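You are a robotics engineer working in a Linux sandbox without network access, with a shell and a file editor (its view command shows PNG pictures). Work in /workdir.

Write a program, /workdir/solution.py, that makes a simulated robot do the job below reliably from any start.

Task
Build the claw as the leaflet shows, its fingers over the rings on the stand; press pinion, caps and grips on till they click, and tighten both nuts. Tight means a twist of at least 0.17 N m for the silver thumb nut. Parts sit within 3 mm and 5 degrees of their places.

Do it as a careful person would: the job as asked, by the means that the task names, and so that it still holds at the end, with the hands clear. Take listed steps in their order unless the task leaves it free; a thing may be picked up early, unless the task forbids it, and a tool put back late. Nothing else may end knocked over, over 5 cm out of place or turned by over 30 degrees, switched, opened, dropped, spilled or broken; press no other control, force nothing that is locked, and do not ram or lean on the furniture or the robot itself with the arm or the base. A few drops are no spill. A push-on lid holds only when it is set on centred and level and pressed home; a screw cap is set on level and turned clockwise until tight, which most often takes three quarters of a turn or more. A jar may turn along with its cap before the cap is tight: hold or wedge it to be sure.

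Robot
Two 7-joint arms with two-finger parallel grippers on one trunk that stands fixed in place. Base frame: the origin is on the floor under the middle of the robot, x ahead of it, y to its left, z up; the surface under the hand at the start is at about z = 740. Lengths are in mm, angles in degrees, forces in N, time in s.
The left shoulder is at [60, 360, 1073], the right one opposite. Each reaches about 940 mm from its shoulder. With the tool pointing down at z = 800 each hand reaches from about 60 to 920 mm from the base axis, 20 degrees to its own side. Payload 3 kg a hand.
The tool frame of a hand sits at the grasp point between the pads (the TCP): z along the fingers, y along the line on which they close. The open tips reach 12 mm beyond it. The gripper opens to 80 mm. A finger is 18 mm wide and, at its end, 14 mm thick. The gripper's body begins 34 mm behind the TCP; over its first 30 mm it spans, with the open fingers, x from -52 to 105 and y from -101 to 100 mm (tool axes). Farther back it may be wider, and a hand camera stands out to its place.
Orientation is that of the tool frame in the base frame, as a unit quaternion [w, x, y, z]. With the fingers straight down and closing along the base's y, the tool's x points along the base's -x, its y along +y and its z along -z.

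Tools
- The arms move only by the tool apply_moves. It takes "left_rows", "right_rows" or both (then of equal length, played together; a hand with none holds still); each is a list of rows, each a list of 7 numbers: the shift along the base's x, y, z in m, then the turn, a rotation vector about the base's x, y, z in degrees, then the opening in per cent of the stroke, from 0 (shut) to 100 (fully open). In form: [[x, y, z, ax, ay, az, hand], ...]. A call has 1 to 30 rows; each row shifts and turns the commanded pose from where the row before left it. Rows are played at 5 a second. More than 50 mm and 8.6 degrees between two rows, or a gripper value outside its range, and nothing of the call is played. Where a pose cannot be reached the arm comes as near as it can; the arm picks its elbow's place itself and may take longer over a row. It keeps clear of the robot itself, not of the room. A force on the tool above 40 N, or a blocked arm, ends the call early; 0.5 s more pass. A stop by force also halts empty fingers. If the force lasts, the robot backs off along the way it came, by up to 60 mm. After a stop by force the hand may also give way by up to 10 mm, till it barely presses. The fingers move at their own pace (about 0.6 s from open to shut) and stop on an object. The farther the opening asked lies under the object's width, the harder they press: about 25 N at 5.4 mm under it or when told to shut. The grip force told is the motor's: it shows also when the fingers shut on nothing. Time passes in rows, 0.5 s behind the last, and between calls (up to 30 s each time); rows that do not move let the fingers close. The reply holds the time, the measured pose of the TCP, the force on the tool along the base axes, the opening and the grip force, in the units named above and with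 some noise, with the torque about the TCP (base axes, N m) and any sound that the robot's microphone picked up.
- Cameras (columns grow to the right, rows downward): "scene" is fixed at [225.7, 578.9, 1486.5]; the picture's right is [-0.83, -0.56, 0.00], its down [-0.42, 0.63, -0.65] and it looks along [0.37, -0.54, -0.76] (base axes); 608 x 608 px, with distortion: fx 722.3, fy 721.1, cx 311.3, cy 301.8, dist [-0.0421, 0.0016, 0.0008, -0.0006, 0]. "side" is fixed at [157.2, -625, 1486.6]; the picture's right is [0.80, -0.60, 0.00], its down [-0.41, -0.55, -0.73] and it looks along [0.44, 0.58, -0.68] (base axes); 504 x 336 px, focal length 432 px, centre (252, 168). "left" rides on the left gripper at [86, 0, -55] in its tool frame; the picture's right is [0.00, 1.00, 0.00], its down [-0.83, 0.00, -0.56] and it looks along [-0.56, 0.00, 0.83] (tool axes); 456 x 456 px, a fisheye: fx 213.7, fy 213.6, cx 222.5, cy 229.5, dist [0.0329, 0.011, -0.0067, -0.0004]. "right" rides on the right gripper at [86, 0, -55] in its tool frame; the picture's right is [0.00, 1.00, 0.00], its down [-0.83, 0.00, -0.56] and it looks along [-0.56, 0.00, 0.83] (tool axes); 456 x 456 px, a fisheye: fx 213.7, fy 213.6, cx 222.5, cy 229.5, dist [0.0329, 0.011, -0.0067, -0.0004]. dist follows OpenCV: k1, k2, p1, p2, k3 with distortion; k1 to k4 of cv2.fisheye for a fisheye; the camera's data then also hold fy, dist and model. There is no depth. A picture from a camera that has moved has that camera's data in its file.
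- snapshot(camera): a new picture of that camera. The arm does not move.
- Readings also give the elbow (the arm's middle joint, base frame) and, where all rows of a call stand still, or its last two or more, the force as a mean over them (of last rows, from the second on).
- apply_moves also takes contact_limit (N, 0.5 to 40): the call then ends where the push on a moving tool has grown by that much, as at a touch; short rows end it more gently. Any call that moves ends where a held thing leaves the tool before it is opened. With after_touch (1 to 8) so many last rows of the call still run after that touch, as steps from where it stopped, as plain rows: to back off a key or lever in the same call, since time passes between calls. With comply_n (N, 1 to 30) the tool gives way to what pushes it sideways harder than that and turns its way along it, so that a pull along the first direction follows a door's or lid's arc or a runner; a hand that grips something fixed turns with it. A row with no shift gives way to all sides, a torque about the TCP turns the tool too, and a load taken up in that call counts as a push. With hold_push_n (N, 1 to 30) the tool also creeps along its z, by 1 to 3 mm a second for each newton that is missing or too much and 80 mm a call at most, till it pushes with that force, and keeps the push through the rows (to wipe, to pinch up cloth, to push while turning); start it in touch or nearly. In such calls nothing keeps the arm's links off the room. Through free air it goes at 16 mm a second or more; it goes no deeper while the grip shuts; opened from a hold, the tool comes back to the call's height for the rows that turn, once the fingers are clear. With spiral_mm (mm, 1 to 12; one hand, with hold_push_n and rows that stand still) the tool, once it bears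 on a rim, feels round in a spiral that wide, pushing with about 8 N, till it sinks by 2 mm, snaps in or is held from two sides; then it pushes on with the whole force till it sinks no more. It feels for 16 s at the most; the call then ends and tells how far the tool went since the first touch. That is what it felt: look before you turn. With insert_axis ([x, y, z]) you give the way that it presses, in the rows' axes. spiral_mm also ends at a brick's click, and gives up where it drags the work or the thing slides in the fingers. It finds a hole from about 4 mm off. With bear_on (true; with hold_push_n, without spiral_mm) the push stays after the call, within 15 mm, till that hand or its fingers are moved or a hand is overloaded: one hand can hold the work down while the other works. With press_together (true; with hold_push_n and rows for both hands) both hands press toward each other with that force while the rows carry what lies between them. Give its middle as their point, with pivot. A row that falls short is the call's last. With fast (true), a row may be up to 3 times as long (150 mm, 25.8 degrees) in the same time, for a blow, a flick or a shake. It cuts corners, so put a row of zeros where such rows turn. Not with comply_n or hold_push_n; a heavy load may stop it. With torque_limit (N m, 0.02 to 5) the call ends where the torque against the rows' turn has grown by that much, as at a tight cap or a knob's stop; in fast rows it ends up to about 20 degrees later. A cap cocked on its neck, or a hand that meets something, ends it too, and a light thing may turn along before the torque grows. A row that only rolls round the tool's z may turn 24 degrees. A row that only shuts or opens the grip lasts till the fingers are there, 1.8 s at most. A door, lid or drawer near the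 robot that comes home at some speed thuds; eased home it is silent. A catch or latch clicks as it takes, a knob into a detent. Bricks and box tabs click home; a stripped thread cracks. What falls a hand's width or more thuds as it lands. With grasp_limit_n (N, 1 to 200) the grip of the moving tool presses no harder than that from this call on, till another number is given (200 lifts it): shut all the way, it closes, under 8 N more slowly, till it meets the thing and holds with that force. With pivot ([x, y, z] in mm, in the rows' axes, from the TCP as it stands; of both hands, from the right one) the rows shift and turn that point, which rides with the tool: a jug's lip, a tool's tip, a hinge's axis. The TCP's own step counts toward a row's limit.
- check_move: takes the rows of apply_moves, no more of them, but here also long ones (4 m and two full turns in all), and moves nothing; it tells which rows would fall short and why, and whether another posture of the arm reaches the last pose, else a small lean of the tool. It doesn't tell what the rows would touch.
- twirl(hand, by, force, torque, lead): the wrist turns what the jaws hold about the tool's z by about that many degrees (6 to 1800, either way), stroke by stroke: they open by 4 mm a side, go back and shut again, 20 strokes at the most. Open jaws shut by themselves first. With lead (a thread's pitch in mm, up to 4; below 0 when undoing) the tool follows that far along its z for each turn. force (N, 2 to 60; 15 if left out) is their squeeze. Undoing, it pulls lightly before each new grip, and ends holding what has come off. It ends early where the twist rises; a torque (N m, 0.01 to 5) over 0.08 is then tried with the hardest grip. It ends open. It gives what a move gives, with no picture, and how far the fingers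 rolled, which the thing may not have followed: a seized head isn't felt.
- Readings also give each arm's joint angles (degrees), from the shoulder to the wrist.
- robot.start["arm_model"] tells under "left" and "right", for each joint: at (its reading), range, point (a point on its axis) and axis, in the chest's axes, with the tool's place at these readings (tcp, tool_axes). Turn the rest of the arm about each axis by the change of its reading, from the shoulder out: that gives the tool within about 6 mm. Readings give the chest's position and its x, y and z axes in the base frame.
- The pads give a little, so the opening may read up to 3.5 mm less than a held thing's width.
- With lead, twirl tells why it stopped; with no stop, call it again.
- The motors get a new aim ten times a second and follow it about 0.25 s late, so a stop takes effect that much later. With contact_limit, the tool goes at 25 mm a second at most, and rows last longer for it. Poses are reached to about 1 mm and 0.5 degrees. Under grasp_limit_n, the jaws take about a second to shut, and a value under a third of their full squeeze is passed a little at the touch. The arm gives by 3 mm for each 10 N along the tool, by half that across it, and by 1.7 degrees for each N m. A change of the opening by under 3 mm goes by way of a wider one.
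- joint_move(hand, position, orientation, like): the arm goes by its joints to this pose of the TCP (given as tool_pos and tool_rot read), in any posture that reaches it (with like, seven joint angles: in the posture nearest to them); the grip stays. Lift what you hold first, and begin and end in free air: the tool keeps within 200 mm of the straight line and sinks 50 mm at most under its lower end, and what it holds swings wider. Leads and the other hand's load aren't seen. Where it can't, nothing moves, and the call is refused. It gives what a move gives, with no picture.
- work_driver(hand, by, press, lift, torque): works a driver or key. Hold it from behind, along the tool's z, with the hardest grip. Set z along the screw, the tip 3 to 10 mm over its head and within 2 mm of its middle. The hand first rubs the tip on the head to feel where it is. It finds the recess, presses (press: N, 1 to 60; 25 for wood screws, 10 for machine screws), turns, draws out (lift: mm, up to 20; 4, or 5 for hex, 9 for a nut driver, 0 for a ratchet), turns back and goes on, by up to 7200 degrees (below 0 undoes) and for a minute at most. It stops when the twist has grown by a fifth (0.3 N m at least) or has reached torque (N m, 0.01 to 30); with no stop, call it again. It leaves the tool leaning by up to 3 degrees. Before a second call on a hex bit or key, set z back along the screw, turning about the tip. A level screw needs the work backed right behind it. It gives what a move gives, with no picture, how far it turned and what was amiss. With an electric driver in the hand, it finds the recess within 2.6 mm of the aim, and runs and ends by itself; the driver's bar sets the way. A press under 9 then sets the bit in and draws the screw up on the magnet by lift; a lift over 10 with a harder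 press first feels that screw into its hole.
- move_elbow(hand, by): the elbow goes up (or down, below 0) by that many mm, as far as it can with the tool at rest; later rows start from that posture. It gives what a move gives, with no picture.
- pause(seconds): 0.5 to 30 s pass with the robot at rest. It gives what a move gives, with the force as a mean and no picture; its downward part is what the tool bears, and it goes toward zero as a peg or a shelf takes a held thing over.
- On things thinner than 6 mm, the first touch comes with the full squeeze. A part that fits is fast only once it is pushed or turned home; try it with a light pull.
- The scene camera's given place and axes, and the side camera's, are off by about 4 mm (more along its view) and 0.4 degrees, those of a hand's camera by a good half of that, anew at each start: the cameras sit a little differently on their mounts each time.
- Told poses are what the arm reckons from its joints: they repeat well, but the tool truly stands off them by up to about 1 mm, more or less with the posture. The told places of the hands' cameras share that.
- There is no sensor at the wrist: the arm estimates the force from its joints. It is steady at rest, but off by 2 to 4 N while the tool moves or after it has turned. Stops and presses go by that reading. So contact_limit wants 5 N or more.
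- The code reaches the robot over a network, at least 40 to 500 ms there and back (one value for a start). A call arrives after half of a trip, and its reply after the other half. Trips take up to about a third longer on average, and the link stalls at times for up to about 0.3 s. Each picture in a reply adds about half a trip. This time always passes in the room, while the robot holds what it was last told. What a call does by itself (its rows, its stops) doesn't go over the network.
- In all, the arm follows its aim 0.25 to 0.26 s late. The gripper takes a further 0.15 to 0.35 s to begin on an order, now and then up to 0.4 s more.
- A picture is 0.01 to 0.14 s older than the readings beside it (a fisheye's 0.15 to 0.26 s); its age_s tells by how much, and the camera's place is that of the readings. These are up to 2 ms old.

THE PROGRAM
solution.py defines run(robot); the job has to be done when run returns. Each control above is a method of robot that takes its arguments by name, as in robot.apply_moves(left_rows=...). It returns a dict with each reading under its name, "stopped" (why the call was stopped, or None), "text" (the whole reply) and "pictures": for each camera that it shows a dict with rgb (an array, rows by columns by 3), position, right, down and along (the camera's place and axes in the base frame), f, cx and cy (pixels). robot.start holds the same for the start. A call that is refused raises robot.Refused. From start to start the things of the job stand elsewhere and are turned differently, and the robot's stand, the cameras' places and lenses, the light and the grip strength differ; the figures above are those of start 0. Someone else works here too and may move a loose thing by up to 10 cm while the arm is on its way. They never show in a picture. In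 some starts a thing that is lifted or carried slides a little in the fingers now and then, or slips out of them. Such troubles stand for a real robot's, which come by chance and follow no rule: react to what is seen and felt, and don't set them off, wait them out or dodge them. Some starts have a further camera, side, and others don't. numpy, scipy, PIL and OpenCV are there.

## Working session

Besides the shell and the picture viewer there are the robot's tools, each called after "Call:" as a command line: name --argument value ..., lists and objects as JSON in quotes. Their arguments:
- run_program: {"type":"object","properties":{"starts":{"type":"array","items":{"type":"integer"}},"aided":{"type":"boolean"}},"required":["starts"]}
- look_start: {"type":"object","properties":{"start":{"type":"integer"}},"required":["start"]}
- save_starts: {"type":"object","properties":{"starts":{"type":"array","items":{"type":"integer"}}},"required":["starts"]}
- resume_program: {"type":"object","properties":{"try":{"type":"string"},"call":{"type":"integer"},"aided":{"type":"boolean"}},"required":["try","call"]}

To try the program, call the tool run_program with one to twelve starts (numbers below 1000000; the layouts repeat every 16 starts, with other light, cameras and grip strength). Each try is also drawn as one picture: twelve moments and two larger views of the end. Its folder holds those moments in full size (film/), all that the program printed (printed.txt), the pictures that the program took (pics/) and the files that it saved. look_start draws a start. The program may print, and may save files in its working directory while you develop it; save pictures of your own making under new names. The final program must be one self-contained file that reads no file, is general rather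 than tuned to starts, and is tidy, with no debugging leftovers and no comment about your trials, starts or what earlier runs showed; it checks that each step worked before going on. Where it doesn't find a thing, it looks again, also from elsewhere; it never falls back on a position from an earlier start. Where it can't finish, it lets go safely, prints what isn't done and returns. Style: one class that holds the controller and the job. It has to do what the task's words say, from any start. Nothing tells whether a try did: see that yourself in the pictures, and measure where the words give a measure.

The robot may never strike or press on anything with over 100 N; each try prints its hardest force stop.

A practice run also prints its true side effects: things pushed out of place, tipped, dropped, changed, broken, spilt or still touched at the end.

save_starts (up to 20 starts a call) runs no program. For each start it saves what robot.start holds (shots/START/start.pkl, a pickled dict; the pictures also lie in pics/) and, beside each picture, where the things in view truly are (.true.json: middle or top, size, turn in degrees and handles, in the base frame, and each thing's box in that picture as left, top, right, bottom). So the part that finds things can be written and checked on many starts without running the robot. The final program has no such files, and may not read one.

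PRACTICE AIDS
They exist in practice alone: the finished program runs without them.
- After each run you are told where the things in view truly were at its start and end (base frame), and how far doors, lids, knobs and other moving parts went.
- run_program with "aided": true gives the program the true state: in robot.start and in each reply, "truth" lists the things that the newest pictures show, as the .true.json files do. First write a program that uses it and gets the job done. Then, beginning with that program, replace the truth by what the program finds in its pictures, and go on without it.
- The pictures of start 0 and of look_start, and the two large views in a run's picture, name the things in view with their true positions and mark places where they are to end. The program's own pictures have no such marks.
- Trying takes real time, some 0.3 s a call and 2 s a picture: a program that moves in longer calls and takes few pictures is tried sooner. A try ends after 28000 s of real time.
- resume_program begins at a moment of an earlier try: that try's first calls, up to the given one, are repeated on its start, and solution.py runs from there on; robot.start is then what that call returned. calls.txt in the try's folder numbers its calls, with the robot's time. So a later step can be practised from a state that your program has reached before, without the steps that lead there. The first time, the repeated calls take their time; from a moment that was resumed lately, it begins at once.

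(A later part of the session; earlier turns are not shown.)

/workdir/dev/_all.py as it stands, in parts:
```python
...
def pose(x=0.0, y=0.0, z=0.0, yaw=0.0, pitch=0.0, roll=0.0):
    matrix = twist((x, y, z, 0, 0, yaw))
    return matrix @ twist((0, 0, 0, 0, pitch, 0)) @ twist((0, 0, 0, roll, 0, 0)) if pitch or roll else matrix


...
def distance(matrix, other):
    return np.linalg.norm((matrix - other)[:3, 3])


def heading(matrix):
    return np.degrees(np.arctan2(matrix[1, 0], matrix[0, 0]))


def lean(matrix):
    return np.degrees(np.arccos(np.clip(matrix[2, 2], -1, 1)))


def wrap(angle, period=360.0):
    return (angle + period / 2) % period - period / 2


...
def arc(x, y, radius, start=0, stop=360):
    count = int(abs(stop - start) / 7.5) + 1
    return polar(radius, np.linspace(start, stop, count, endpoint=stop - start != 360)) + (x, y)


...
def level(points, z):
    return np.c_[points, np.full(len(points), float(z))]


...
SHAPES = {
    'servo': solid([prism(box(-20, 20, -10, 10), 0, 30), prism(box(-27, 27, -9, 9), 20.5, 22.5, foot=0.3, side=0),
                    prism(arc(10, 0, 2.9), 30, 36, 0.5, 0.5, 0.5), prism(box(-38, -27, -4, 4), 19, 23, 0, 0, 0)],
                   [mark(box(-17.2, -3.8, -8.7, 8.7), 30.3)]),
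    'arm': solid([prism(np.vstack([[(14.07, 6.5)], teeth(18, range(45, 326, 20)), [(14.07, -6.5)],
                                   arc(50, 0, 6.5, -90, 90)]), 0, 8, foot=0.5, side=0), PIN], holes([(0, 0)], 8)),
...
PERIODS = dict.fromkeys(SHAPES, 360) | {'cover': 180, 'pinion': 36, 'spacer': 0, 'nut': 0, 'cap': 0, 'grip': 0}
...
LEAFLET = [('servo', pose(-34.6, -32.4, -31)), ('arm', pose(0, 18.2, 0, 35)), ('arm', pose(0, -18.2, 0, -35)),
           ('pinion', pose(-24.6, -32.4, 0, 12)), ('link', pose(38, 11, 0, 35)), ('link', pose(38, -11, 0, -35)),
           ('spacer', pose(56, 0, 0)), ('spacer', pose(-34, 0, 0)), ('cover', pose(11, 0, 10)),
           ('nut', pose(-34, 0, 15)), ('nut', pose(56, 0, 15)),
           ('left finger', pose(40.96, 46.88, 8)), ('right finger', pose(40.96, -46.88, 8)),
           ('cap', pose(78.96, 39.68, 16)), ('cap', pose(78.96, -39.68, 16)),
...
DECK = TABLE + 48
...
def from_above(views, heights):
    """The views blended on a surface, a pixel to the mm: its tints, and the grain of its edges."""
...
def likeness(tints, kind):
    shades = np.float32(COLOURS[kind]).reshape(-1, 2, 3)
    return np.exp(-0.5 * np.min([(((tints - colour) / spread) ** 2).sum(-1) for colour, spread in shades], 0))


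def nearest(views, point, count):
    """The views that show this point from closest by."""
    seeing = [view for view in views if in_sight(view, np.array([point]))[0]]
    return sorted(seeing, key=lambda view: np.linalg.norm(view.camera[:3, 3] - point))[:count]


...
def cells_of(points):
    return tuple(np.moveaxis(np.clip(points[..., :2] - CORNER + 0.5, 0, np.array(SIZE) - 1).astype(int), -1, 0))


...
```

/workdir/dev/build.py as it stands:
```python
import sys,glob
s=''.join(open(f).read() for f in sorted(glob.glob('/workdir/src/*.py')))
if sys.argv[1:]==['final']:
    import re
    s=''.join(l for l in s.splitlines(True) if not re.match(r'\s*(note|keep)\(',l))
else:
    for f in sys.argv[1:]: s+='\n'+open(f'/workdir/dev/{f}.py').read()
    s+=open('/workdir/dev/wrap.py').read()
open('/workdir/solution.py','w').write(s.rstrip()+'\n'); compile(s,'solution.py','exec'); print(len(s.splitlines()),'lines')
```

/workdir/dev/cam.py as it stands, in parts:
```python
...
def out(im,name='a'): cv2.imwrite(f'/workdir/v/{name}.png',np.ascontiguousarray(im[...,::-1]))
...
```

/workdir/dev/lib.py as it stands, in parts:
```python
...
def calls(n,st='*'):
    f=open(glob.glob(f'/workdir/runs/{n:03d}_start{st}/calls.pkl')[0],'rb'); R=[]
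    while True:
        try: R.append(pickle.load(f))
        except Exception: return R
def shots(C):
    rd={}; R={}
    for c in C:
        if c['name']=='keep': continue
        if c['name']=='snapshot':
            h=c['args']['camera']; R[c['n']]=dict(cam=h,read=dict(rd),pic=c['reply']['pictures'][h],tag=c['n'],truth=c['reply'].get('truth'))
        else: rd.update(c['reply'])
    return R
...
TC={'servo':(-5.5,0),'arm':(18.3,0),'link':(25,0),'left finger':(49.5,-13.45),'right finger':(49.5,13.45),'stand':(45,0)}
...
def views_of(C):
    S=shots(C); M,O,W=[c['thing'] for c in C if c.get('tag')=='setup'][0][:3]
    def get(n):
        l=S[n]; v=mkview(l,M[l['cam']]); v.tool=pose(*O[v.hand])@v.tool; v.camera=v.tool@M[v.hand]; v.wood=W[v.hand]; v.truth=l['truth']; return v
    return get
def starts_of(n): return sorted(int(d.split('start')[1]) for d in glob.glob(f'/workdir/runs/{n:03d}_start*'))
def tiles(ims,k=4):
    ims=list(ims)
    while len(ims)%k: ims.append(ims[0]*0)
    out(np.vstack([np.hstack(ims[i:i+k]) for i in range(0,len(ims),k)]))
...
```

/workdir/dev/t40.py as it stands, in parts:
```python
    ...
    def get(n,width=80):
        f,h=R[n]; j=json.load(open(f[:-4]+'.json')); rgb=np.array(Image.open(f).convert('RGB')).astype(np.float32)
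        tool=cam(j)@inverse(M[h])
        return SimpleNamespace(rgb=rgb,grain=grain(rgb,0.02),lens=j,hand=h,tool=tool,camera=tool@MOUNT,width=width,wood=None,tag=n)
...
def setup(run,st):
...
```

View /workdir/v/a.png

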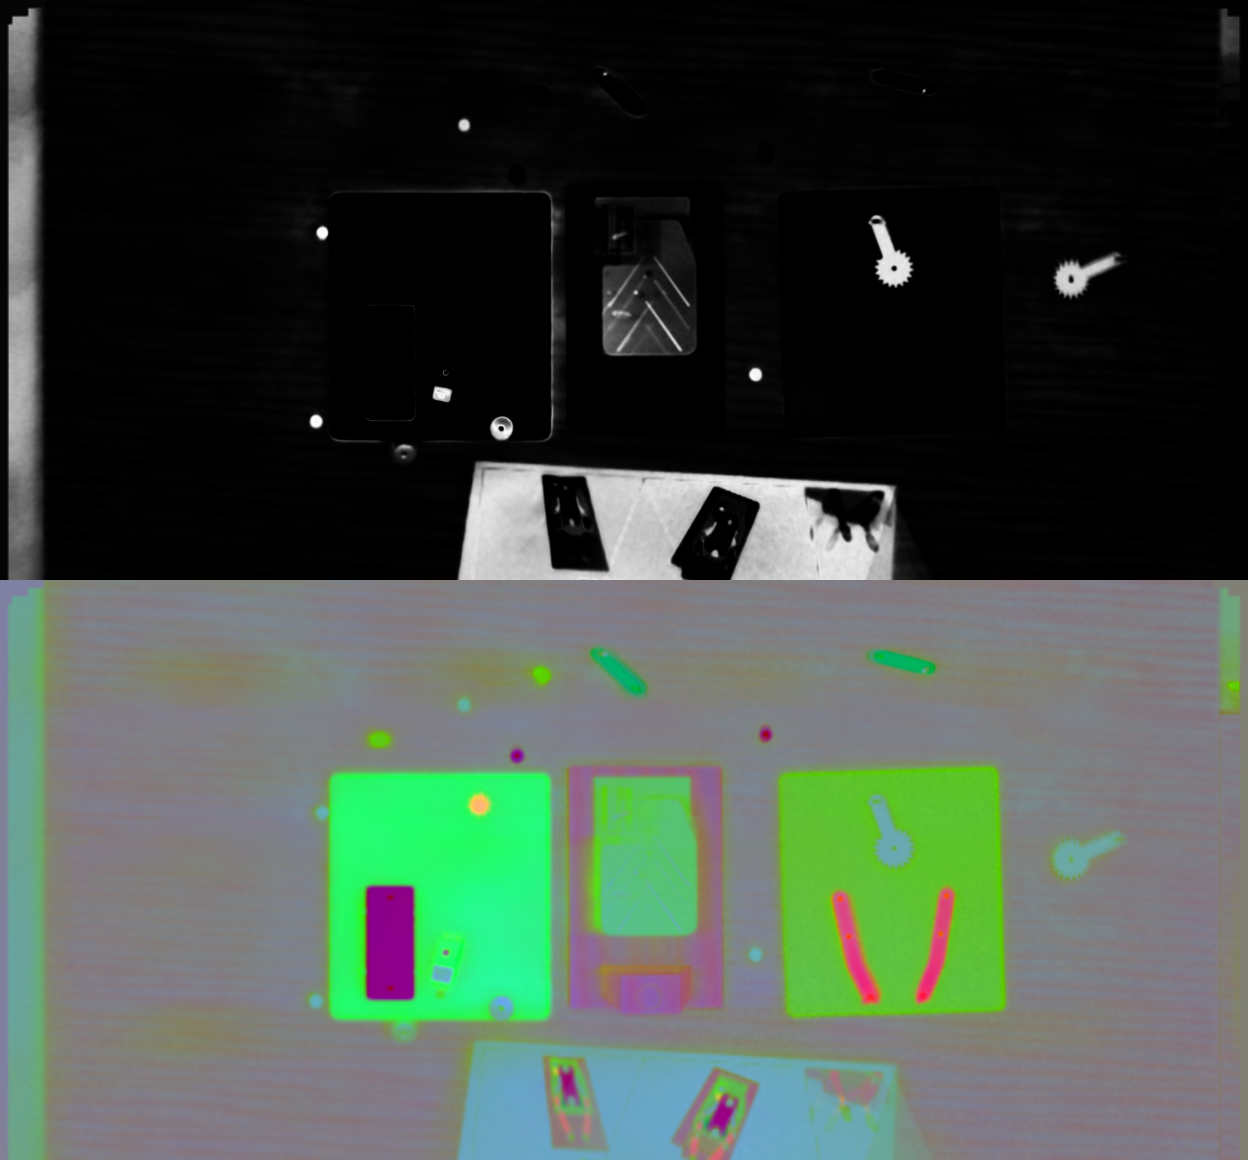

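```bash
cd /workdir/dev && cat > t48.py <<'E'
from t40 import *
from multiprocessing import Pool
def meas(views,x,y,z):
    t=from_above(views,z).tints; p=t[cells_of(level(np.vstack([arc(x,y,r) for r in (5,7,9)]),0))]
    return (*np.median(p,0),np.minimum(1.5*likeness(p,'nut')**0.5,1).mean())
def one(a):
    run,st=a; R=[]
    try: C=calls(run,st); V=views_of(C)
    except Exception as e: return R
    ns=sorted(shots(C))[:12]; done=[]
    for c in C:
        if c.get('tag')=='loose' and c['thing'][0]=='nut' and c['thing'][2]>0.28:
            k,p,s=c['thing']
            if lean(p)>4 or any(distance(p,q)<20 for q in done) or len(done)>1: continue
            done.append(p); views=nearest([V(n) for n in ns],p[:3,3],5)
            R.append((run,st,*p[:3,3],*meas(views,p[0,3],p[1,3],p[2,3]+12)))
    return R
if __name__=='__main__':
    ns,V,B=setup(31,151); print(meas([V(n) for n in ns[:12]],812,-220,752))
    jobs=[(r,s) for r in (13,15,17,21,22,30) for s in starts_of(r)]
    with Pool(2) as P: R=np.array(sum(P.map(one,jobs),[]))
    print(len(R)); print(R[np.argsort(R[:,-1])[:14]]); print(np.percentile(R[:,5:],[0,5,25,50,75,95,100],axis=0))
E
time OMP_NUM_THREADS=1 python t48.py
```

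```text
(np.float32(-0.08269547), np.float32(0.14387704), np.float32(-0.08564726), np.float32(0.6782717))
110
[[  30.    118.    445.01 -154.73  740.      0.      0.01   -0.12    0.11]
 [  15.     45.    469.67  -19.2   740.      0.     -0.     -0.03    0.13]
 [  15.     37.    429.87  -34.63  740.      0.     -0.      0.01    0.14]
 [  30.    109.    468.8   -20.13  740.      0.      0.      0.02    0.15]
 [  21.     85.    430.88  -35.84  740.      0.      0.     -0.02    0.15]
 [  13.     18.    429.22  -34.21  740.     -0.01    0.      0.01    0.16]
 [  21.     93.    470.32  -20.28  740.     -0.01    0.     -0.01    0.17]
 [  17.     66.    429.62  -35.26  740.     -0.01   -0.      0.03    0.17]
 [  21.     87.    414.58  -20.02  740.     -0.01    0.01    0.      0.18]
 [  15.     39.    418.45  -28.63  740.     -0.01    0.      0.04    0.19]
 [  22.    213.    610.66   29.36  803.35   -0.15    0.24   -0.28    0.19]
 [  13.     21.    428.9   -32.93  740.     -0.      0.02   -0.01    0.19]
 [  22.    214.    454.83  -19.34  740.     -0.02    0.02    0.05    0.27]
 [  17.     76.    499.02 -210.26  740.     -0.12    0.18   -0.02    0.81]]
[[-0.15 -0.   -0.28  0.11]
 [-0.13  0.   -0.01  0.17]
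 [-0.1   0.13  0.16  0.96]
 [-0.08  0.15  0.28  0.99]
 [-0.07  0.16  0.37  1.  ]
 [-0.    0.19  0.46  1.  ]
 [ 0.    0.24  0.56  1.  ]]
real	0m58.025s
user	1m25.362s
sys	0m7.207s
```

```bash
cd /workdir && python dev/build.py final && python dev/lint.py; awk 'length>120' solution.py | wc -l; diff dev/final_v9.py solution.py; (cd dev && python dry.py 3 | tail -2); cp solution.py dev/final_v10.py; cp -r src dev/src_v10
```

```text
2013 lines
unused def run
unused def __init__
blank def 816
0
356a357,358
> # How to turn those parts end for end that look much the same then.
> REVERSALS = {'link': pose(50, yaw=180), 'servo': pose(yaw=180)}
651c653
<     """Gives each view the gain that turns the table's wood to a grey of 1."""
---
>     """Gives each view the gain that turns the table's wood, the warmest of the common colours, to a grey of 1."""
655,656c657,659
<         tints = np.log(colours[:, ::2] / colours[:, 1:2])
<         warm = (tints[:, 0] - tints[:, 1] > 0.05) & (colours[:, 1] > 50)
---
>         colours = colours[colours[:, 1] > 50]
>         tints, warmth = np.log(colours[:, ::2] / colours[:, 1:2]), np.log(colours[:, 0] / colours[:, 2])
>         warm = warmth > np.percentile(warmth, 70) - 0.12
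1586a1590,1593
>         if part.kind in REVERSALS and lean(seen.rest) < 9:
>             rest, place = seen.rest @ REVERSALS[part.kind], seen.place @ REVERSALS[part.kind]
>             rival = fit_part([view], part.kind, rest, [place], 1, self.work())
>             seen = rival if rival.share > seen.share + 0.02 else seen
The claw is built.
1020.4000000000063 Counter() []
```

Call:
run_program --starts '[154,155,156,157,158,159,160,161,165,167]'

```text
start 154: the program ran to its end; ended at 1252 s after 561 calls; force stops 0; side effects: none; picture: runs/033_start154/film.png
truly, at the start (base frame, mm): claw body middle [794.0, 34.0, 775.0], turned -90.0 degrees; blue servo middle [934.0, -275.0, 758.0], turned -76.0 degrees; geared arm middle [662.0, 420.0, 752.0], turned 24.0 degrees; straight link middle [604.0, 53.0, 752.0], turned -116.0 degrees; left claw finger middle [844.0, 244.0, 755.0], turned 84.0 degrees; short brass spacer middle [679.0, -332.0, 745.0], turned -170.0 degrees; geared arm middle [712.0, 262.0, 756.0], turned -90.0 degrees; straight link middle [700.0, 320.0, 756.0], turned 95.0 degrees; right claw finger middle [546.0, 238.0, 751.0], turned -25.0 degrees; short brass spacer middle [540.0, -214.0, 745.0], turned 80.0 degrees; claw cover middle [822.0, -234.0, 754.0], turned -90.0 degrees; red pinion middle [888.0, 168.0, 752.0], turned -113.0 degrees; push-on cap middle [794.0, 136.0, 746.0], turned -52.0 degrees; push-on cap middle [775.0, -139.0, 750.0], turned -124.0 degrees; rubber grip middle [788.0, 188.0, 753.0], turned 134.0 degrees; silver thumb nut middle [747.0, -322.0, 746.0], turned -108.0 degrees
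truly, at the end (base frame, mm): claw body middle [756.0, 33.0, 775.0], turned -90.0 degrees; blue servo middle [670.0, 1.0, 776.0], turned -90.0 degrees; geared arm middle [726.0, 5.0, 800.0], turned -124.0 degrees; straight link middle [770.0, 8.0, 800.0], turned -124.0 degrees; left claw finger middle [802.0, 66.0, 807.0], turned -89.0 degrees; geared arm middle [726.0, 62.0, 800.0], turned -57.0 degrees; straight link middle [770.0, 58.0, 800.0], turned -56.0 degrees; right claw finger middle [802.0, 0.0, 807.0], turned -90.0 degrees; claw cover middle [721.0, 33.0, 800.0], turned 90.0 degrees; red pinion middle [686.0, 1.0, 796.0], turned -53.0 degrees; push-on cap middle [791.0, 72.0, 810.0], turned -23.0 degrees; push-on cap middle [790.0, -6.0, 810.0], turned -5.0 degrees; rubber grip middle [852.0, 53.0, 814.0], turned 24.0 degrees; silver thumb nut middle [767.0, 33.0, 809.0], turned -110.0 degrees; push-on cap middle [752.0, -13.0, 810.0], turned -44.0 degrees; push-on cap middle [753.0, 79.0, 810.0], turned -15.0 degrees
Setback: the servo is not where it was seen.
The claw is built.

start 155: the program ran to its end; ended at 1392 s after 629 calls; force stops 1, the hardest at 40 N; side effects: none; picture: runs/033_start155/film.png
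truly, at the start (base frame, mm): claw body middle [733.0, 0.0, 775.0], turned -90.0 degrees; blue servo middle [655.0, -173.0, 762.0], turned -49.0 degrees; geared arm middle [538.0, 216.0, 752.0], turned 33.0 degrees; straight link middle [527.0, 49.0, 752.0], turned 81.0 degrees; left claw finger middle [766.0, 229.0, 755.0], turned -165.0 degrees; short brass spacer middle [545.0, -22.0, 745.0], turned -42.0 degrees; geared arm middle [676.0, 193.0, 756.0], turned -76.0 degrees; straight link middle [579.0, 310.0, 752.0], turned 133.0 degrees; right claw finger middle [788.0, 405.0, 751.0], turned -137.0 degrees; short brass spacer middle [840.0, -100.0, 745.0], turned -94.0 degrees; claw cover middle [772.0, -284.0, 754.0], turned -90.0 degrees; red pinion middle [518.0, -130.0, 748.0], turned -122.0 degrees; push-on cap middle [684.0, -423.0, 746.0], turned 28.0 degrees; push-on cap middle [677.0, -114.0, 746.0], turned 119.0 degrees; rubber grip middle [602.0, -368.0, 749.0], turned -40.0 degrees; silver thumb nut middle [612.0, -320.0, 750.0], turned 86.0 degrees
truly, at the end (base frame, mm): claw body middle [696.0, 2.0, 775.0], turned -90.0 degrees; blue servo middle [611.0, -30.0, 776.0], turned -90.0 degrees; geared arm middle [666.0, -26.0, 800.0], turned -126.0 degrees; straight link middle [709.0, 28.0, 800.0], turned -55.0 degrees; left claw finger middle [741.0, 35.0, 807.0], turned -91.0 degrees; geared arm middle [666.0, 31.0, 800.0], turned -55.0 degrees; straight link middle [709.0, -24.0, 800.0], turned -126.0 degrees; right claw finger middle [741.0, -32.0, 807.0], turned -91.0 degrees; claw cover middle [663.0, 3.0, 800.0], turned 90.0 degrees; red pinion middle [627.0, -30.0, 796.0], turned -18.0 degrees; push-on cap middle [692.0, 49.0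, 810.0], turned 76.0 degrees; push-on cap middle [691.0, -45.0, 810.0], turned 152.0 degrees; rubber grip middle [791.0, -20.0, 814.0], turned -71.0 degrees; silver thumb nut middle [617.0, 3.0, 809.0], turned 125.0 degrees; push-on cap middle [730.0, 42.0, 810.0], turned 152.0 degrees; push-on cap middle [729.0, -38.0, 810.0], turned -88.0 degrees
Setback: the link is not where it was seen.
Setback: stopped in row 21 (right hand): the held thing left the tool; the commanded pose is now the measured one.
Setback: the cap lies otherwise than it seemed.
Setback: stopped in row 1 (left hand): the force on the tool passed its limit at 40 N (the readings are from after the stop); the commanded pose is now the measured one.
Setback: the cap lies otherwise than it seemed.
Setback: the cap lies otherwise than it seemed.
The claw is built.

start 156: the program ran to its end; ended at 992 s after 488 calls; force stops 0; side effects: none; picture: runs/033_start156/film.png
truly, at the start (base frame, mm): claw body middle [722.0, -6.0, 775.0], turned -92.0 degrees; blue servo middle [470.0, -75.0, 758.0], turned -75.0 degrees; geared arm middle [643.0, 229.0, 756.0], turned 44.0 degrees; straight link middle [752.0, 250.0, 756.0], turned 103.0 degrees; left claw finger middle [680.0, 371.0, 751.0], turned 52.0 degrees; short brass spacer middle [773.0, 129.0, 749.0], turned -76.0 degrees; geared arm middle [513.0, 167.0, 752.0], turned 105.0 degrees; straight link middle [672.0, 163.0, 756.0], turned -93.0 degrees; right claw finger middle [781.0, 173.0, 755.0], turned -90.0 degrees; short brass spacer middle [830.0, -232.0, 749.0], turned 158.0 degrees; claw cover middle [772.0, -284.0, 754.0], turned -90.0 degrees; red pinion middle [667.0, -370.0, 748.0], turned 42.0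 degrees; push-on cap middle [622.0, -253.0, 750.0], turned -27.0 degrees; push-on cap middle [655.0, -300.0, 750.0], turned 26.0 degrees; rubber grip middle [841.0, -156.0, 753.0], turned -20.0 degrees; silver thumb nut middle [499.0, -210.0, 746.0], turned -11.0 degrees
truly, at the end (base frame, mm): claw body middle [723.0, -7.0, 775.0], turned -93.0 degrees; blue servo middle [637.0, -36.0, 776.0], turned -93.0 degrees; geared arm middle [695.0, 23.0, 800.0], turned -58.0 degrees; straight link middle [735.0, -33.0, 800.0], turned -128.0 degrees; left claw finger middle [770.0, 24.0, 807.0], turned -93.0 degrees; geared arm middle [692.0, -35.0, 800.0], turned -128.0 degrees; straight link middle [738.0, 18.0, 800.0], turned -57.0 degrees; right claw finger middle [767.0, -43.0, 807.0], turned -93.0 degrees; claw cover middle [690.0, -5.0, 800.0], turned 87.0 degrees; red pinion middle [652.0, -36.0, 796.0], turned -164.0 degrees; push-on cap middle [755.0, -49.0, 810.0], turned 46.0 degrees; push-on cap middle [717.0, -54.0, 810.0], turned 55.0 degrees; rubber grip middle [819.0, 9.0, 814.0], turned -23.0 degrees; silver thumb nut middle [734.0, -8.0, 809.0], turned -48.0 degrees; push-on cap middle [759.0, 31.0, 810.0], turned -28.0 degrees; push-on cap middle [721.0, 40.0, 810.0], turned -58.0 degrees
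The claw is built.

start 157: the program ran to its end; ended at 1171 s after 500 calls; force stops 0; side effects: none; picture: runs/033_start157/film.png
truly, at the start (base frame, mm): claw body middle [738.0, 23.0, 775.0], turned -91.0 degrees; blue servo middle [546.0, -66.0, 758.0], turned -144.0 degrees; geared arm middle [662.0, 328.0, 756.0], turned -90.0 degrees; straight link middle [508.0, 254.0, 752.0], turned 94.0 degrees; left claw finger middle [817.0, 444.0, 751.0], turned 72.0 degrees; short brass spacer middle [532.0, -154.0, 745.0], turned -103.0 degrees; geared arm middle [480.0, 89.0, 752.0], turned 88.0 degrees; straight link middle [570.0, 435.0, 752.0], turned 176.0 degrees; right claw finger middle [718.0, 228.0, 755.0], turned -177.0 degrees; short brass spacer middle [600.0, -343.0, 745.0], turned 26.0 degrees; claw cover middle [772.0, -234.0, 754.0], turned -90.0 degrees; red pinion middle [502.0, -268.0, 748.0], turned 38.0 degrees; push-on cap middle [656.0, 229.0, 750.0], turned 122.0 degrees; push-on cap middle [877.0, -168.0, 746.0], turned -162.0 degrees; rubber grip middle [634.0, -118.0, 753.0], turned 149.0 degrees; silver thumb nut middle [816.0, -312.0, 746.0], turned 171.0 degrees
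truly, at the end (base frame, mm): claw body middle [738.0, 23.0, 775.0], turned -92.0 degrees; blue servo middle [652.0, -7.0, 776.0], turned -92.0 degrees; geared arm middle [707.0, -5.0, 800.0], turned -127.0 degrees; straight link middle [752.0, 47.0, 800.0], turned -57.0 degrees; left claw finger middle [784.0, 54.0, 807.0], turned -92.0 degrees; geared arm middle [709.0, 52.0, 800.0], turned -57.0 degrees; straight link middle [750.0, -3.0, 800.0], turned -127.0 degrees; right claw finger middle [782.0, -12.0, 807.0], turned -92.0 degrees; claw cover middle [704.0, 24.0, 800.0], turned 89.0 degrees; red pinion middle [667.0, -8.0, 796.0], turned 162.0 degrees; push-on cap middle [773.0, 61.0, 810.0], turned 119.0 degrees; push-on cap middle [735.0, 70.0, 810.0], turned -164.0 degrees; rubber grip middle [832.0, -1.0, 814.0], turned -77.0 degrees; silver thumb nut middle [749.0, 22.0, 809.0], turned 104.0 degrees; push-on cap middle [770.0, -18.0, 810.0], turned -133.0 degrees; push-on cap middle [732.0, -24.0, 810.0], turned -100.0 degrees
Setback: the arm is not where it was seen.
The claw is built.

start 158: the program ran to its end; ended at 1278 s after 619 calls; force stops 1, the hardest at 40 N; side effects: none; picture: runs/033_start158/film.png
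truly, at the start (base frame, mm): claw body middle [673.0, 90.0, 775.0], turned -90.0 degrees; blue servo middle [454.0, -1.0, 758.0], turned -9.0 degrees; geared arm middle [481.0, 308.0, 752.0], turned 111.0 degrees; straight link middle [755.0, 475.0, 752.0], turned 174.0 degrees; left claw finger middle [617.0, 263.0, 755.0], turned -6.0 degrees; short brass spacer middle [823.0, 67.0, 745.0], turned -58.0 degrees; geared arm middle [523.0, 406.0, 752.0], turned 30.0 degrees; straight link middle [729.0, 189.0, 752.0], turned 96.0 degrees; right claw finger middle [731.0, 273.0, 755.0], turned -90.0 degrees; short brass spacer middle [588.0, -50.0, 749.0], turned -127.0 degrees; claw cover middle [722.0, -184.0, 754.0], turned -90.0 degrees; red pinion middle [624.0, -319.0, 748.0], turned -151.0 degrees; push-on cap middle [527.0, 211.0, 746.0], turned 25.0 degrees; push-on cap middle [478.0, 112.0, 746.0], turned -24.0 degrees; rubber grip middle [712.0, -112.0, 753.0], turned -137.0 degrees; silver thumb nut middle [583.0, -153.0, 750.0], turned 8.0 degrees
truly, at the end (base frame, mm): claw body middle [635.0, 94.0, 775.0], turned -91.0 degrees; blue servo middle [550.0, 63.0, 776.0], turned -91.0 degrees; geared arm middle [606.0, 123.0, 800.0], turned -56.0 degrees; straight link middle [649.0, 69.0, 800.0], turned -125.0 degrees; left claw finger middle [681.0, 127.0, 807.0], turned -90.0 degrees; geared arm middle [605.0, 66.0, 800.0], turned -126.0 degrees; straight link middle [649.0, 119.0, 800.0], turned -56.0 degrees; right claw finger middle [680.0, 61.0, 807.0], turned -90.0 degrees; short brass spacer middle [646.0, 94.0, 793.0], turned -98.0 degrees; claw cover middle [602.0, 94.0, 800.0], turned 89.0 degrees; red pinion middle [566.0, 62.0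, 796.0], turned -18.0 degrees; push-on cap middle [670.0, 133.0, 810.0], turned 9.0 degrees; push-on cap middle [669.0, 54.0, 810.0], turned -55.0 degrees; rubber grip middle [730.0, 74.0, 814.0], turned 164.0 degrees; silver thumb nut middle [556.0, 95.0, 809.0], turned 141.0 degrees; push-on cap middle [632.0, 141.0, 810.0], turned -27.0 degrees
Setback: the arm is not where it was seen.
Setback: the link lies otherwise than it seemed.
Setback: the link lies otherwise than it seemed.
Setback: stopped in row 7 (left hand): the force on the tool passed its limit at 40 N (the readings are from after the stop); the commanded pose is now the measured one.
Setback: the left finger lies otherwise than it seemed.
Setback: the cap lies otherwise than it seemed.
Setback: stopped in row 10 (right hand): the held thing left the tool; the commanded pose is now the measured one.
The claw is built.

start 159: the program ran to its end; ended at 1176 s after 533 calls; force stops 0; side effects: none; picture: runs/033_start159/film.png
truly, at the start (base frame, mm): claw body middle [679.0, 55.0, 775.0], turned -87.0 degrees; blue servo middle [387.0, -164.0, 758.0], turned 168.0 degrees; geared arm middle [785.0, 407.0, 752.0], turned 53.0 degrees; straight link middle [406.0, 254.0, 752.0], turned 83.0 degrees; left claw finger middle [731.0, 302.0, 755.0], turned -90.0 degrees; short brass spacer middle [645.0, -300.0, 745.0], turned -126.0 degrees; geared arm middle [485.0, 75.0, 752.0], turned -1.0 degrees; straight link middle [715.0, 174.0, 756.0], turned -108.0 degrees; right claw finger middle [731.0, 223.0, 755.0], turned -90.0 degrees; short brass spacer middle [615.0, -370.0, 745.0], turned -54.0 degrees; claw cover middle [722.0, -234.0, 754.0], turned -90.0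 degrees; red pinion middle [714.0, -114.0, 752.0], turned -46.0 degrees; push-on cap middle [612.0, -321.0, 746.0], turned -47.0 degrees; push-on cap middle [474.0, -54.0, 746.0], turned -164.0 degrees; rubber grip middle [715.0, -169.0, 753.0], turned 68.0 degrees; silver thumb nut middle [586.0, -210.0, 750.0], turned -61.0 degrees
truly, at the end (base frame, mm): claw body middle [679.0, 56.0, 775.0], turned -88.0 degrees; blue servo middle [595.0, 21.0, 776.0], turned -88.0 degrees; geared arm middle [650.0, 26.0, 800.0], turned -122.0 degrees; straight link middle [693.0, 32.0, 800.0], turned -122.0 degrees; left claw finger middle [723.0, 91.0, 807.0], turned -87.0 degrees; geared arm middle [648.0, 83.0, 800.0], turned -53.0 degrees; straight link middle [691.0, 82.0, 800.0], turned -53.0 degrees; right claw finger middle [725.0, 25.0, 807.0], turned -88.0 degrees; claw cover middle [645.0, 55.0, 800.0], turned 92.0 degrees; red pinion middle [611.0, 21.0, 796.0], turned 90.0 degrees; push-on cap middle [677.0, 10.0, 810.0], turned -15.0 degrees; push-on cap middle [714.0, 19.0, 810.0], turned -147.0 degrees; rubber grip middle [773.0, 80.0, 814.0], turned 42.0 degrees; silver thumb nut middle [690.0, 56.0, 809.0], turned -31.0 degrees; push-on cap middle [711.0, 97.0, 810.0], turned 23.0 degrees; push-on cap middle [673.0, 102.0, 810.0], turned -26.0 degrees
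Setback: the link is not where it was seen.
The claw is built.

start 160: the program ran to its end; ended at 1085 s after 535 calls; force stops 0; side effects: none; picture: runs/033_start160/film.png
truly, at the start (base frame, mm): claw body middle [698.0, -59.0, 775.0], turned -91.0 degrees; blue servo middle [656.0, -244.0, 762.0], turned -143.0 degrees; geared arm middle [513.0, 133.0, 752.0], turned -103.0 degrees; straight link middle [845.0, 188.0, 752.0], turned -171.0 degrees; left claw finger middle [703.0, 211.0, 755.0], turned -169.0 degrees; short brass spacer middle [464.0, -282.0, 745.0], turned -92.0 degrees; geared arm middle [612.0, 162.0, 756.0], turned -90.0 degrees; straight link middle [477.0, 28.0, 752.0], turned -78.0 degrees; right claw finger middle [575.0, 326.0, 751.0], turned -99.0 degrees; short brass spacer middle [506.0, -322.0, 745.0], turned -94.0 degrees; claw cover middle [722.0, -334.0, 754.0], turned -90.0 degrees; red pinion middle [751.0, -189.0, 752.0], turned 159.0 degrees; push-on cap middle [651.0, -440.0, 746.0], turned 2.0 degrees; push-on cap middle [398.0, -269.0, 746.0], turned 110.0 degrees; rubber grip middle [753.0, 95.0, 753.0], turned 88.0 degrees; silver thumb nut middle [636.0, -377.0, 750.0], turned -107.0 degrees
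truly, at the end (base frame, mm): claw body middle [699.0, -58.0, 775.0], turned -91.0 degrees; blue servo middle [613.0, -89.0, 776.0], turned -91.0 degrees; geared arm middle [668.0, -86.0, 800.0], turned -125.0 degrees; straight link middle [712.0, -83.0, 800.0], turned -126.0 degrees; left claw finger middle [746.0, -26.0, 807.0], turned -91.0 degrees; geared arm middle [670.0, -29.0, 800.0], turned -57.0 degrees; straight link middle [713.0, -33.0, 800.0], turned -57.0 degrees; right claw finger middle [744.0, -92.0, 807.0], turned -91.0 degrees; claw cover middle [665.0, -58.0, 800.0], turned 89.0 degrees; red pinion middle [629.0, -89.0, 796.0], turned -90.0 degrees; push-on cap middle [694.0, -105.0, 810.0], turned 32.0 degrees; push-on cap middle [696.0, -12.0, 810.0], turned 139.0 degrees; rubber grip middle [793.0, -79.0, 814.0], turned 42.0 degrees; silver thumb nut middle [710.0, -58.0, 809.0], turned -120.0 degrees; push-on cap middle [732.0, -98.0, 810.0], turned -24.0 degrees; push-on cap middle [734.0, -20.0, 810.0], turned -78.0 degrees
Setback: the arm is not where it was seen.
Setback: the left finger lies otherwise than it seemed.
The claw is built.

start 161: the program ran to its end; ended at 1009 s after 511 calls; force stops 0; side effects: none; picture: runs/033_start161/film.png
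truly, at the start (base frame, mm): claw body middle [688.0, -3.0, 775.0], turned -86.0 degrees; blue servo middle [729.0, -366.0, 758.0], turned 168.0 degrees; geared arm middle [494.0, 200.0, 752.0], turned -145.0 degrees; straight link middle [496.0, 359.0, 752.0], turned -4.0 degrees; left claw finger middle [750.0, 298.0, 755.0], turned -73.0 degrees; short brass spacer middle [634.0, -348.0, 745.0], turned -138.0 degrees; geared arm middle [644.0, 213.0, 756.0], turned 60.0 degrees; straight link middle [506.0, 105.0, 752.0], turned 55.0 degrees; right claw finger middle [764.0, 185.0, 755.0], turned 138.0 degrees; short brass spacer middle [567.0, -164.0, 749.0], turned 80.0 degrees; claw cover middle [722.0, -284.0, 754.0], turned -90.0 degrees; red pinion middle [509.0, -85.0, 748.0], turned -35.0 degrees; push-on cap middle [527.0, -33.0, 746.0], turned -59.0 degrees; push-on cap middle [486.0, -227.0, 746.0], turned -31.0 degrees; rubber grip middle [629.0, -260.0, 753.0], turned -102.0 degrees; silver thumb nut middle [769.0, -223.0, 750.0], turned 47.0 degrees
truly, at the end (base frame, mm): claw body middle [687.0, -3.0, 775.0], turned -86.0 degrees; blue servo middle [604.0, -40.0, 776.0], turned -86.0 degrees; geared arm middle [658.0, -33.0, 800.0], turned -122.0 degrees; straight link middle [701.0, -27.0, 800.0], turned -122.0 degrees; left claw finger middle [730.0, 33.0, 807.0], turned -86.0 degrees; geared arm middle [655.0, 24.0, 800.0], turned -52.0 degrees; straight link middle [698.0, 23.0, 800.0], turned -52.0 degrees; right claw finger middle [734.0, -33.0, 807.0], turned -85.0 degrees; claw cover middle [653.0, -5.0, 800.0], turned 94.0 degrees; red pinion middle [619.0, -39.0, 796.0], turned 94.0 degrees; push-on cap middle [718.0, 38.0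, 810.0], turned -25.0 degrees; push-on cap middle [680.0, 43.0, 810.0], turned 3.0 degrees; rubber grip middle [782.0, -15.0, 814.0], turned -144.0 degrees; silver thumb nut middle [608.0, -8.0, 809.0], turned 161.0 degrees; push-on cap middle [723.0, -40.0, 810.0], turned 92.0 degrees; push-on cap middle [685.0, -50.0, 810.0], turned 38.0 degrees
Setback: the spacer is not where it was seen.
The claw is built.

start 165: the program ran to its end; ended at 1276 s after 610 calls; force stops 1, the hardest at 40 N; side effects: none; picture: runs/033_start165/film.png
truly, at the start (base frame, mm): claw body middle [673.0, 40.0, 775.0], turned -90.0 degrees; blue servo middle [475.0, -52.0, 758.0], turned 32.0 degrees; geared arm middle [640.0, 286.0, 756.0], turned -172.0 degrees; straight link middle [496.0, 112.0, 752.0], turned 13.0 degrees; left claw finger middle [809.0, 370.0, 751.0], turned -143.0 degrees; short brass spacer middle [615.0, -209.0, 749.0], turned 106.0 degrees; geared arm middle [659.0, 427.0, 752.0], turned 34.0 degrees; straight link middle [493.0, 419.0, 752.0], turned -26.0 degrees; right claw finger middle [737.0, 172.0, 755.0], turned 74.0 degrees; short brass spacer middle [520.0, -199.0, 745.0], turned 98.0 degrees; claw cover middle [722.0, -234.0, 754.0], turned -90.0 degrees; red pinion middle [863.0, -240.0, 748.0], turned -65.0 degrees; push-on cap middle [482.0, -311.0, 746.0], turned 146.0 degrees; push-on cap middle [748.0, -170.0, 750.0], turned -170.0 degrees; rubber grip middle [671.0, -316.0, 749.0], turned -58.0 degrees; silver thumb nut middle [584.0, -299.0, 748.0], turned -166.0 degrees
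truly, at the end (base frame, mm): claw body middle [673.0, 42.0, 775.0], turned -91.0 degrees; blue servo middle [587.0, 11.0, 776.0], turned -91.0 degrees; geared arm middle [643.0, 71.0, 800.0], turned -55.0 degrees; straight link middle [686.0, 67.0, 800.0], turned -56.0 degrees; left claw finger middle [718.0, 75.0, 807.0], turned -91.0 degrees; geared arm middle [642.0, 14.0, 800.0], turned -127.0 degrees; straight link middle [686.0, 16.0, 800.0], turned -127.0 degrees; right claw finger middle [717.0, 8.0, 807.0], turned -90.0 degrees; claw cover middle [638.0, 42.0, 800.0], turned 89.0 degrees; red pinion middle [603.0, 11.0, 796.0], turned 93.0 degrees; push-on cap middle [667.0, -5.0, 810.0], turned 177.0 degrees; push-on cap middle [706.0, 2.0, 810.0], turned -156.0 degrees; rubber grip middle [767.0, 21.0, 814.0], turned -102.0 degrees; silver thumb nut middle [684.0, 42.0, 809.0], turned 92.0 degrees; push-on cap middle [707.0, 81.0, 810.0], turned -46.0 degrees; push-on cap middle [669.0, 89.0, 810.0], turned -163.0 degrees
Setback: stopped in row 7 (right hand): the held thing left the tool; the commanded pose is now the measured one.
Setback: the servo lies otherwise than it seemed.
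Setback: the servo lies otherwise than it seemed.
Setback: stopped in row 1 (right hand): the force on the tool passed its limit at 40 N (the readings are from after the stop); the commanded pose is now the measured one.
Setback: the link lies otherwise than it seemed.
Setback: the nut lies otherwise than it seemed.
The claw is built.

start 167: the program ran to its end; ended at 1009 s after 477 calls; force stops 0; side effects: none; picture: runs/033_start167/film.png
truly, at the start (base frame, mm): claw body middle [667.0, 22.0, 775.0], turned -90.0 degrees; blue servo middle [743.0, -175.0, 762.0], turned 77.0 degrees; geared arm middle [632.0, 466.0, 752.0], turned 23.0 degrees; straight link middle [451.0, -5.0, 752.0], turned 135.0 degrees; left claw finger middle [725.0, 311.0, 755.0], turned -88.0 degrees; short brass spacer middle [536.0, -106.0, 745.0], turned -4.0 degrees; geared arm middle [611.0, 264.0, 756.0], turned 110.0 degrees; straight link middle [443.0, 279.0, 752.0], turned -15.0 degrees; right claw finger middle [728.0, 232.0, 755.0], turned -88.0 degrees; short brass spacer middle [514.0, 142.0, 745.0], turned 89.0 degrees; claw cover middle [722.0, -234.0, 754.0], turned -90.0 degrees; red pinion middle [585.0, -145.0, 752.0], turned 33.0 degrees; push-on cap middle [735.0, 132.0, 746.0], turned 19.0 degrees; push-on cap middle [782.0, -307.0, 746.0], turned -108.0 degrees; rubber grip middle [520.0, -244.0, 749.0], turned 151.0 degrees; silver thumb nut middle [787.0, -123.0, 750.0], turned 68.0 degrees
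truly, at the end (base frame, mm): claw body middle [666.0, 23.0, 775.0], turned -90.0 degrees; blue servo middle [581.0, -9.0, 776.0], turned -90.0 degrees; geared arm middle [635.0, -6.0, 800.0], turned -127.0 degrees; straight link middle [680.0, 47.0, 800.0], turned -57.0 degrees; left claw finger middle [712.0, 55.0, 807.0], turned -90.0 degrees; geared arm middle [636.0, 51.0, 800.0], turned -56.0 degrees; straight link middle [679.0, -3.0, 800.0], turned -126.0 degrees; right claw finger middle [710.0, -12.0, 807.0], turned -90.0 degrees; claw cover middle [632.0, 23.0, 800.0], turned 90.0 degrees; red pinion middle [596.0, -9.0, 796.0], turned 163.0 degrees; push-on cap middle [701.0, 61.0, 810.0], turned 33.0 degrees; push-on cap middle [661.0, -25.0, 810.0], turned -125.0 degrees; rubber grip middle [760.0, 2.0, 814.0], turned 76.0 degrees; silver thumb nut middle [587.0, 23.0, 809.0], turned -152.0 degrees; push-on cap middle [663.0, 69.0, 810.0], turned 15.0 degrees; push-on cap middle [699.0, -18.0, 810.0], turned -96.0 degrees
The claw is built.
```

```bash
cd /workdir; cd dev && cat > t50.py <<'E'
from t40 import *
# true end places: stand; then kind x y z yaw
D={154:"756 33 -90|s 670 1 776 -90|a 726 5 800 -124|l 770 8 800 -124|f 802 66 807 -89|a 726 62 800 -57|l 770 58 800 -56|f 802 0 807 -90|v 721 33 800 90|p 686 1 796|c 791 72 810|c 790 -6 810|g 852 53 814|n 767 33 809|c 752 -13 810|c 753 79 810",
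155:"696 2 -90|s 611 -30 776 -90|a 666 -26 800 -126|l 709 28 800 -55|f 741 35 807 -91|a 666 31 800 -55|l 709 -24 800 -126|f 741 -32 807 -91|v 663 3 800 90|p 627 -30 796|c 692 49 810|c 691 -45 810|g 791 -20 814|n 617 3 809|c 730 42 810|c 729 -38 810",
156:"723 -7 -93|s 637 -36 776 -93|a 695 23 800 -58|l 735 -33 800 -128|f 770 24 807 -93|a 692 -35 800 -128|l 738 18 800 -57|f 767 -43 807 -93|v 690 -5 800 87|p 652 -36 796|c 755 -49 810|c 717 -54 810|g 819 9 814|n 734 -8 809|c 759 31 810|c 721 40 810",
157:"738 23 -92|s 652 -7 776 -92|a 707 -5 800 -127|l 752 47 800 -57|f 784 54 807 -92|a 709 52 800 -57|l 750 -3 800 -127|f 782 -12 807 -92|v 704 24 800 89|p 667 -8 796|c 773 61 810|c 735 70 810|g 832 -1 814|n 749 22 809|c 770 -18 810|c 732 -24 810",
158:"635 94 -91|s 550 63 776 -91|a 606 123 800 -56|l 649 69 800 -125|f 681 127 807 -90|a 605 66 800 -126|l 649 119 800 -56|f 680 61 807 -90|b 646 94 793|v 602 94 800 89|p 566 62 796|c 670 133 810|c 669 54 810|g 730 74 814|n 556 95 809|c 632 141 810",
159:"679 56 -88|s 595 21 776 -88|a 650 26 800 -122|l 693 32 800 -122|f 723 91 807 -87|a 648 83 800 -53|l 691 82 800 -53|f 725 25 807 -88|v 645 55 800 92|p 611 21 796|c 677 10 810|c 714 19 810|g 773 80 814|n 690 56 809|c 711 97 810|c 673 102 810",
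160:"699 -58 -91|s 613 -89 776 -91|a 668 -86 800 -125|l 712 -83 800 -126|f 746 -26 807 -91|a 670 -29 800 -57|l 713 -33 800 -57|f 744 -92 807 -91|v 665 -58 800 89|p 629 -89 796|c 694 -105 810|c 696 -12 810|g 793 -79 814|n 710 -58 809|c 732 -98 810|c 734 -20 810",
161:"687 -3 -86|s 604 -40 776 -86|a 658 -33 800 -122|l 701 -27 800 -122|f 730 33 807 -86|a 655 24 800 -52|l 698 23 800 -52|f 734 -33 807 -85|v 653 -5 800 94|p 619 -39 796|c 718 38 810|c 680 43 810|g 782 -15 814|n 608 -8 809|c 723 -40 810|c 685 -50 810",
165:"673 42 -91|s 587 11 776 -91|a 643 71 800 -55|l 686 67 800 -56|f 718 75 807 -91|a 642 14 800 -127|l 686 16 800 -127|f 717 8 807 -90|v 638 42 800 89|p 603 11 796|c 667 -5 810|c 706 2 810|g 767 21 814|n 684 42 809|c 707 81 810|c 669 89 810",
167:"666 23 -90|s 581 -9 776 -90|a 635 -6 800 -127|l 680 47 800 -57|f 712 55 807 -90|a 636 51 800 -56|l 679 -3 800 -126|f 710 -12 807 -90|v 632 23 800 90|p 596 -9 796|c 701 61 810|c 661 -25 810|g 760 2 814|n 587 23 809|c 663 69 810|c 699 -18 810"}
K=dict(s='servo',a='arm',l='link',f='finger',v='cover',p='pinion',c='cap',g='grip',n='nut',b='spacer')
for st,t in D.items():
    I=[i.split() for i in t.split('|')]; x,y,w=map(float,I[0]); S=pose(x,y,DECK,w+90)@pose(-45); R=[]
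    for k,*v in I[1:]:
        v=list(map(float,v)); c=[]
        for kind,seat in LEAFLET:
            if kind.endswith(K[k]):
                z=SHAPES[kind].points[:,2]; m=S@seat@pose(*TC.get(kind,(0,0)),(z.min()+z.max())/2)
                c.append((np.linalg.norm(m[:3,3]-v[:3]),abs(wrap(v[3]+90-heading(m),PERIODS[kind])) if len(v)>3 else 0,kind))
        R.append(min(c))
    print(st,'worst mm %.1f %s'%max(R)[::2],'worst deg %.0f'%max(r[1] for r in R))
ims=[]
for st in D:
    f=max(glob.glob(f'/workdir/runs/033_start{st}/pics/*.png'),key=lambda f:int(os.path.basename(f).split('_')[0]))
    im=cv2.resize(cv2.imread(f)[0:340,70:380,::-1],None,fx=1,fy=1).copy(); cv2.putText(im,str(st),(2,14),0,0.5,(255,0,255)); ims.append(im)
tiles(ims,5)
E
python t50.py
```

```text
154 worst mm 1.4 servo worst deg 2
155 worst mm 2.1 grip worst deg 1
156 worst mm 1.6 servo worst deg 1
157 worst mm 1.2 servo worst deg 1
158 worst mm 1.8 grip worst deg 1
159 worst mm 1.5 cap worst deg 1
160 worst mm 1.2 left finger worst deg 1
161 worst mm 1.8 grip worst deg 1
165 worst mm 1.3 cover worst deg 1
167 worst mm 2.2 right finger worst deg 2
```

View /workdir/v/a.png

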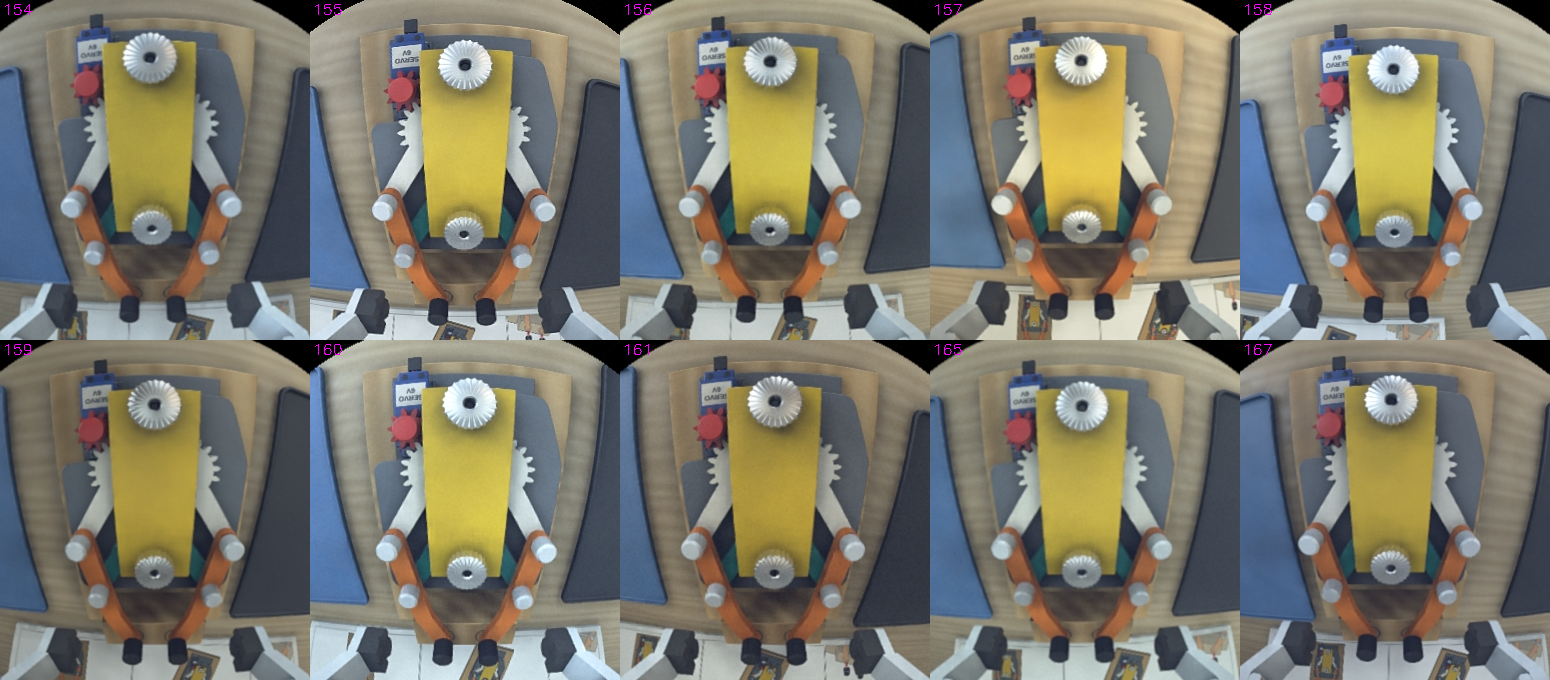

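```bash
cd /workdir/dev && python - <<'E'
import glob,os,cv2,numpy as np
from cam import out
fs=sorted(glob.glob('/workdir/runs/033_start158/pics/*.png'),key=lambda f:int(os.path.basename(f).split('_')[0]))
fs=[f for f in fs if int(os.path.basename(f).split('_')[0])>125]
print(len(fs))
ims=[]
for f in fs:
    im=cv2.resize(cv2.imread(f)[30:370,55:395,::-1],(150,150),interpolation=cv2.INTER_AREA); cv2.putText(im,os.path.basename(f)[:5],(2,12),0,0.45,(255,0,255)); ims.append(im)
while len(ims)%10: ims.append(ims[0]*0)
out(np.vstack([np.hstack(ims[i:i+10]) for i in range(0,len(ims),10)]))
E
```

```text
90
```

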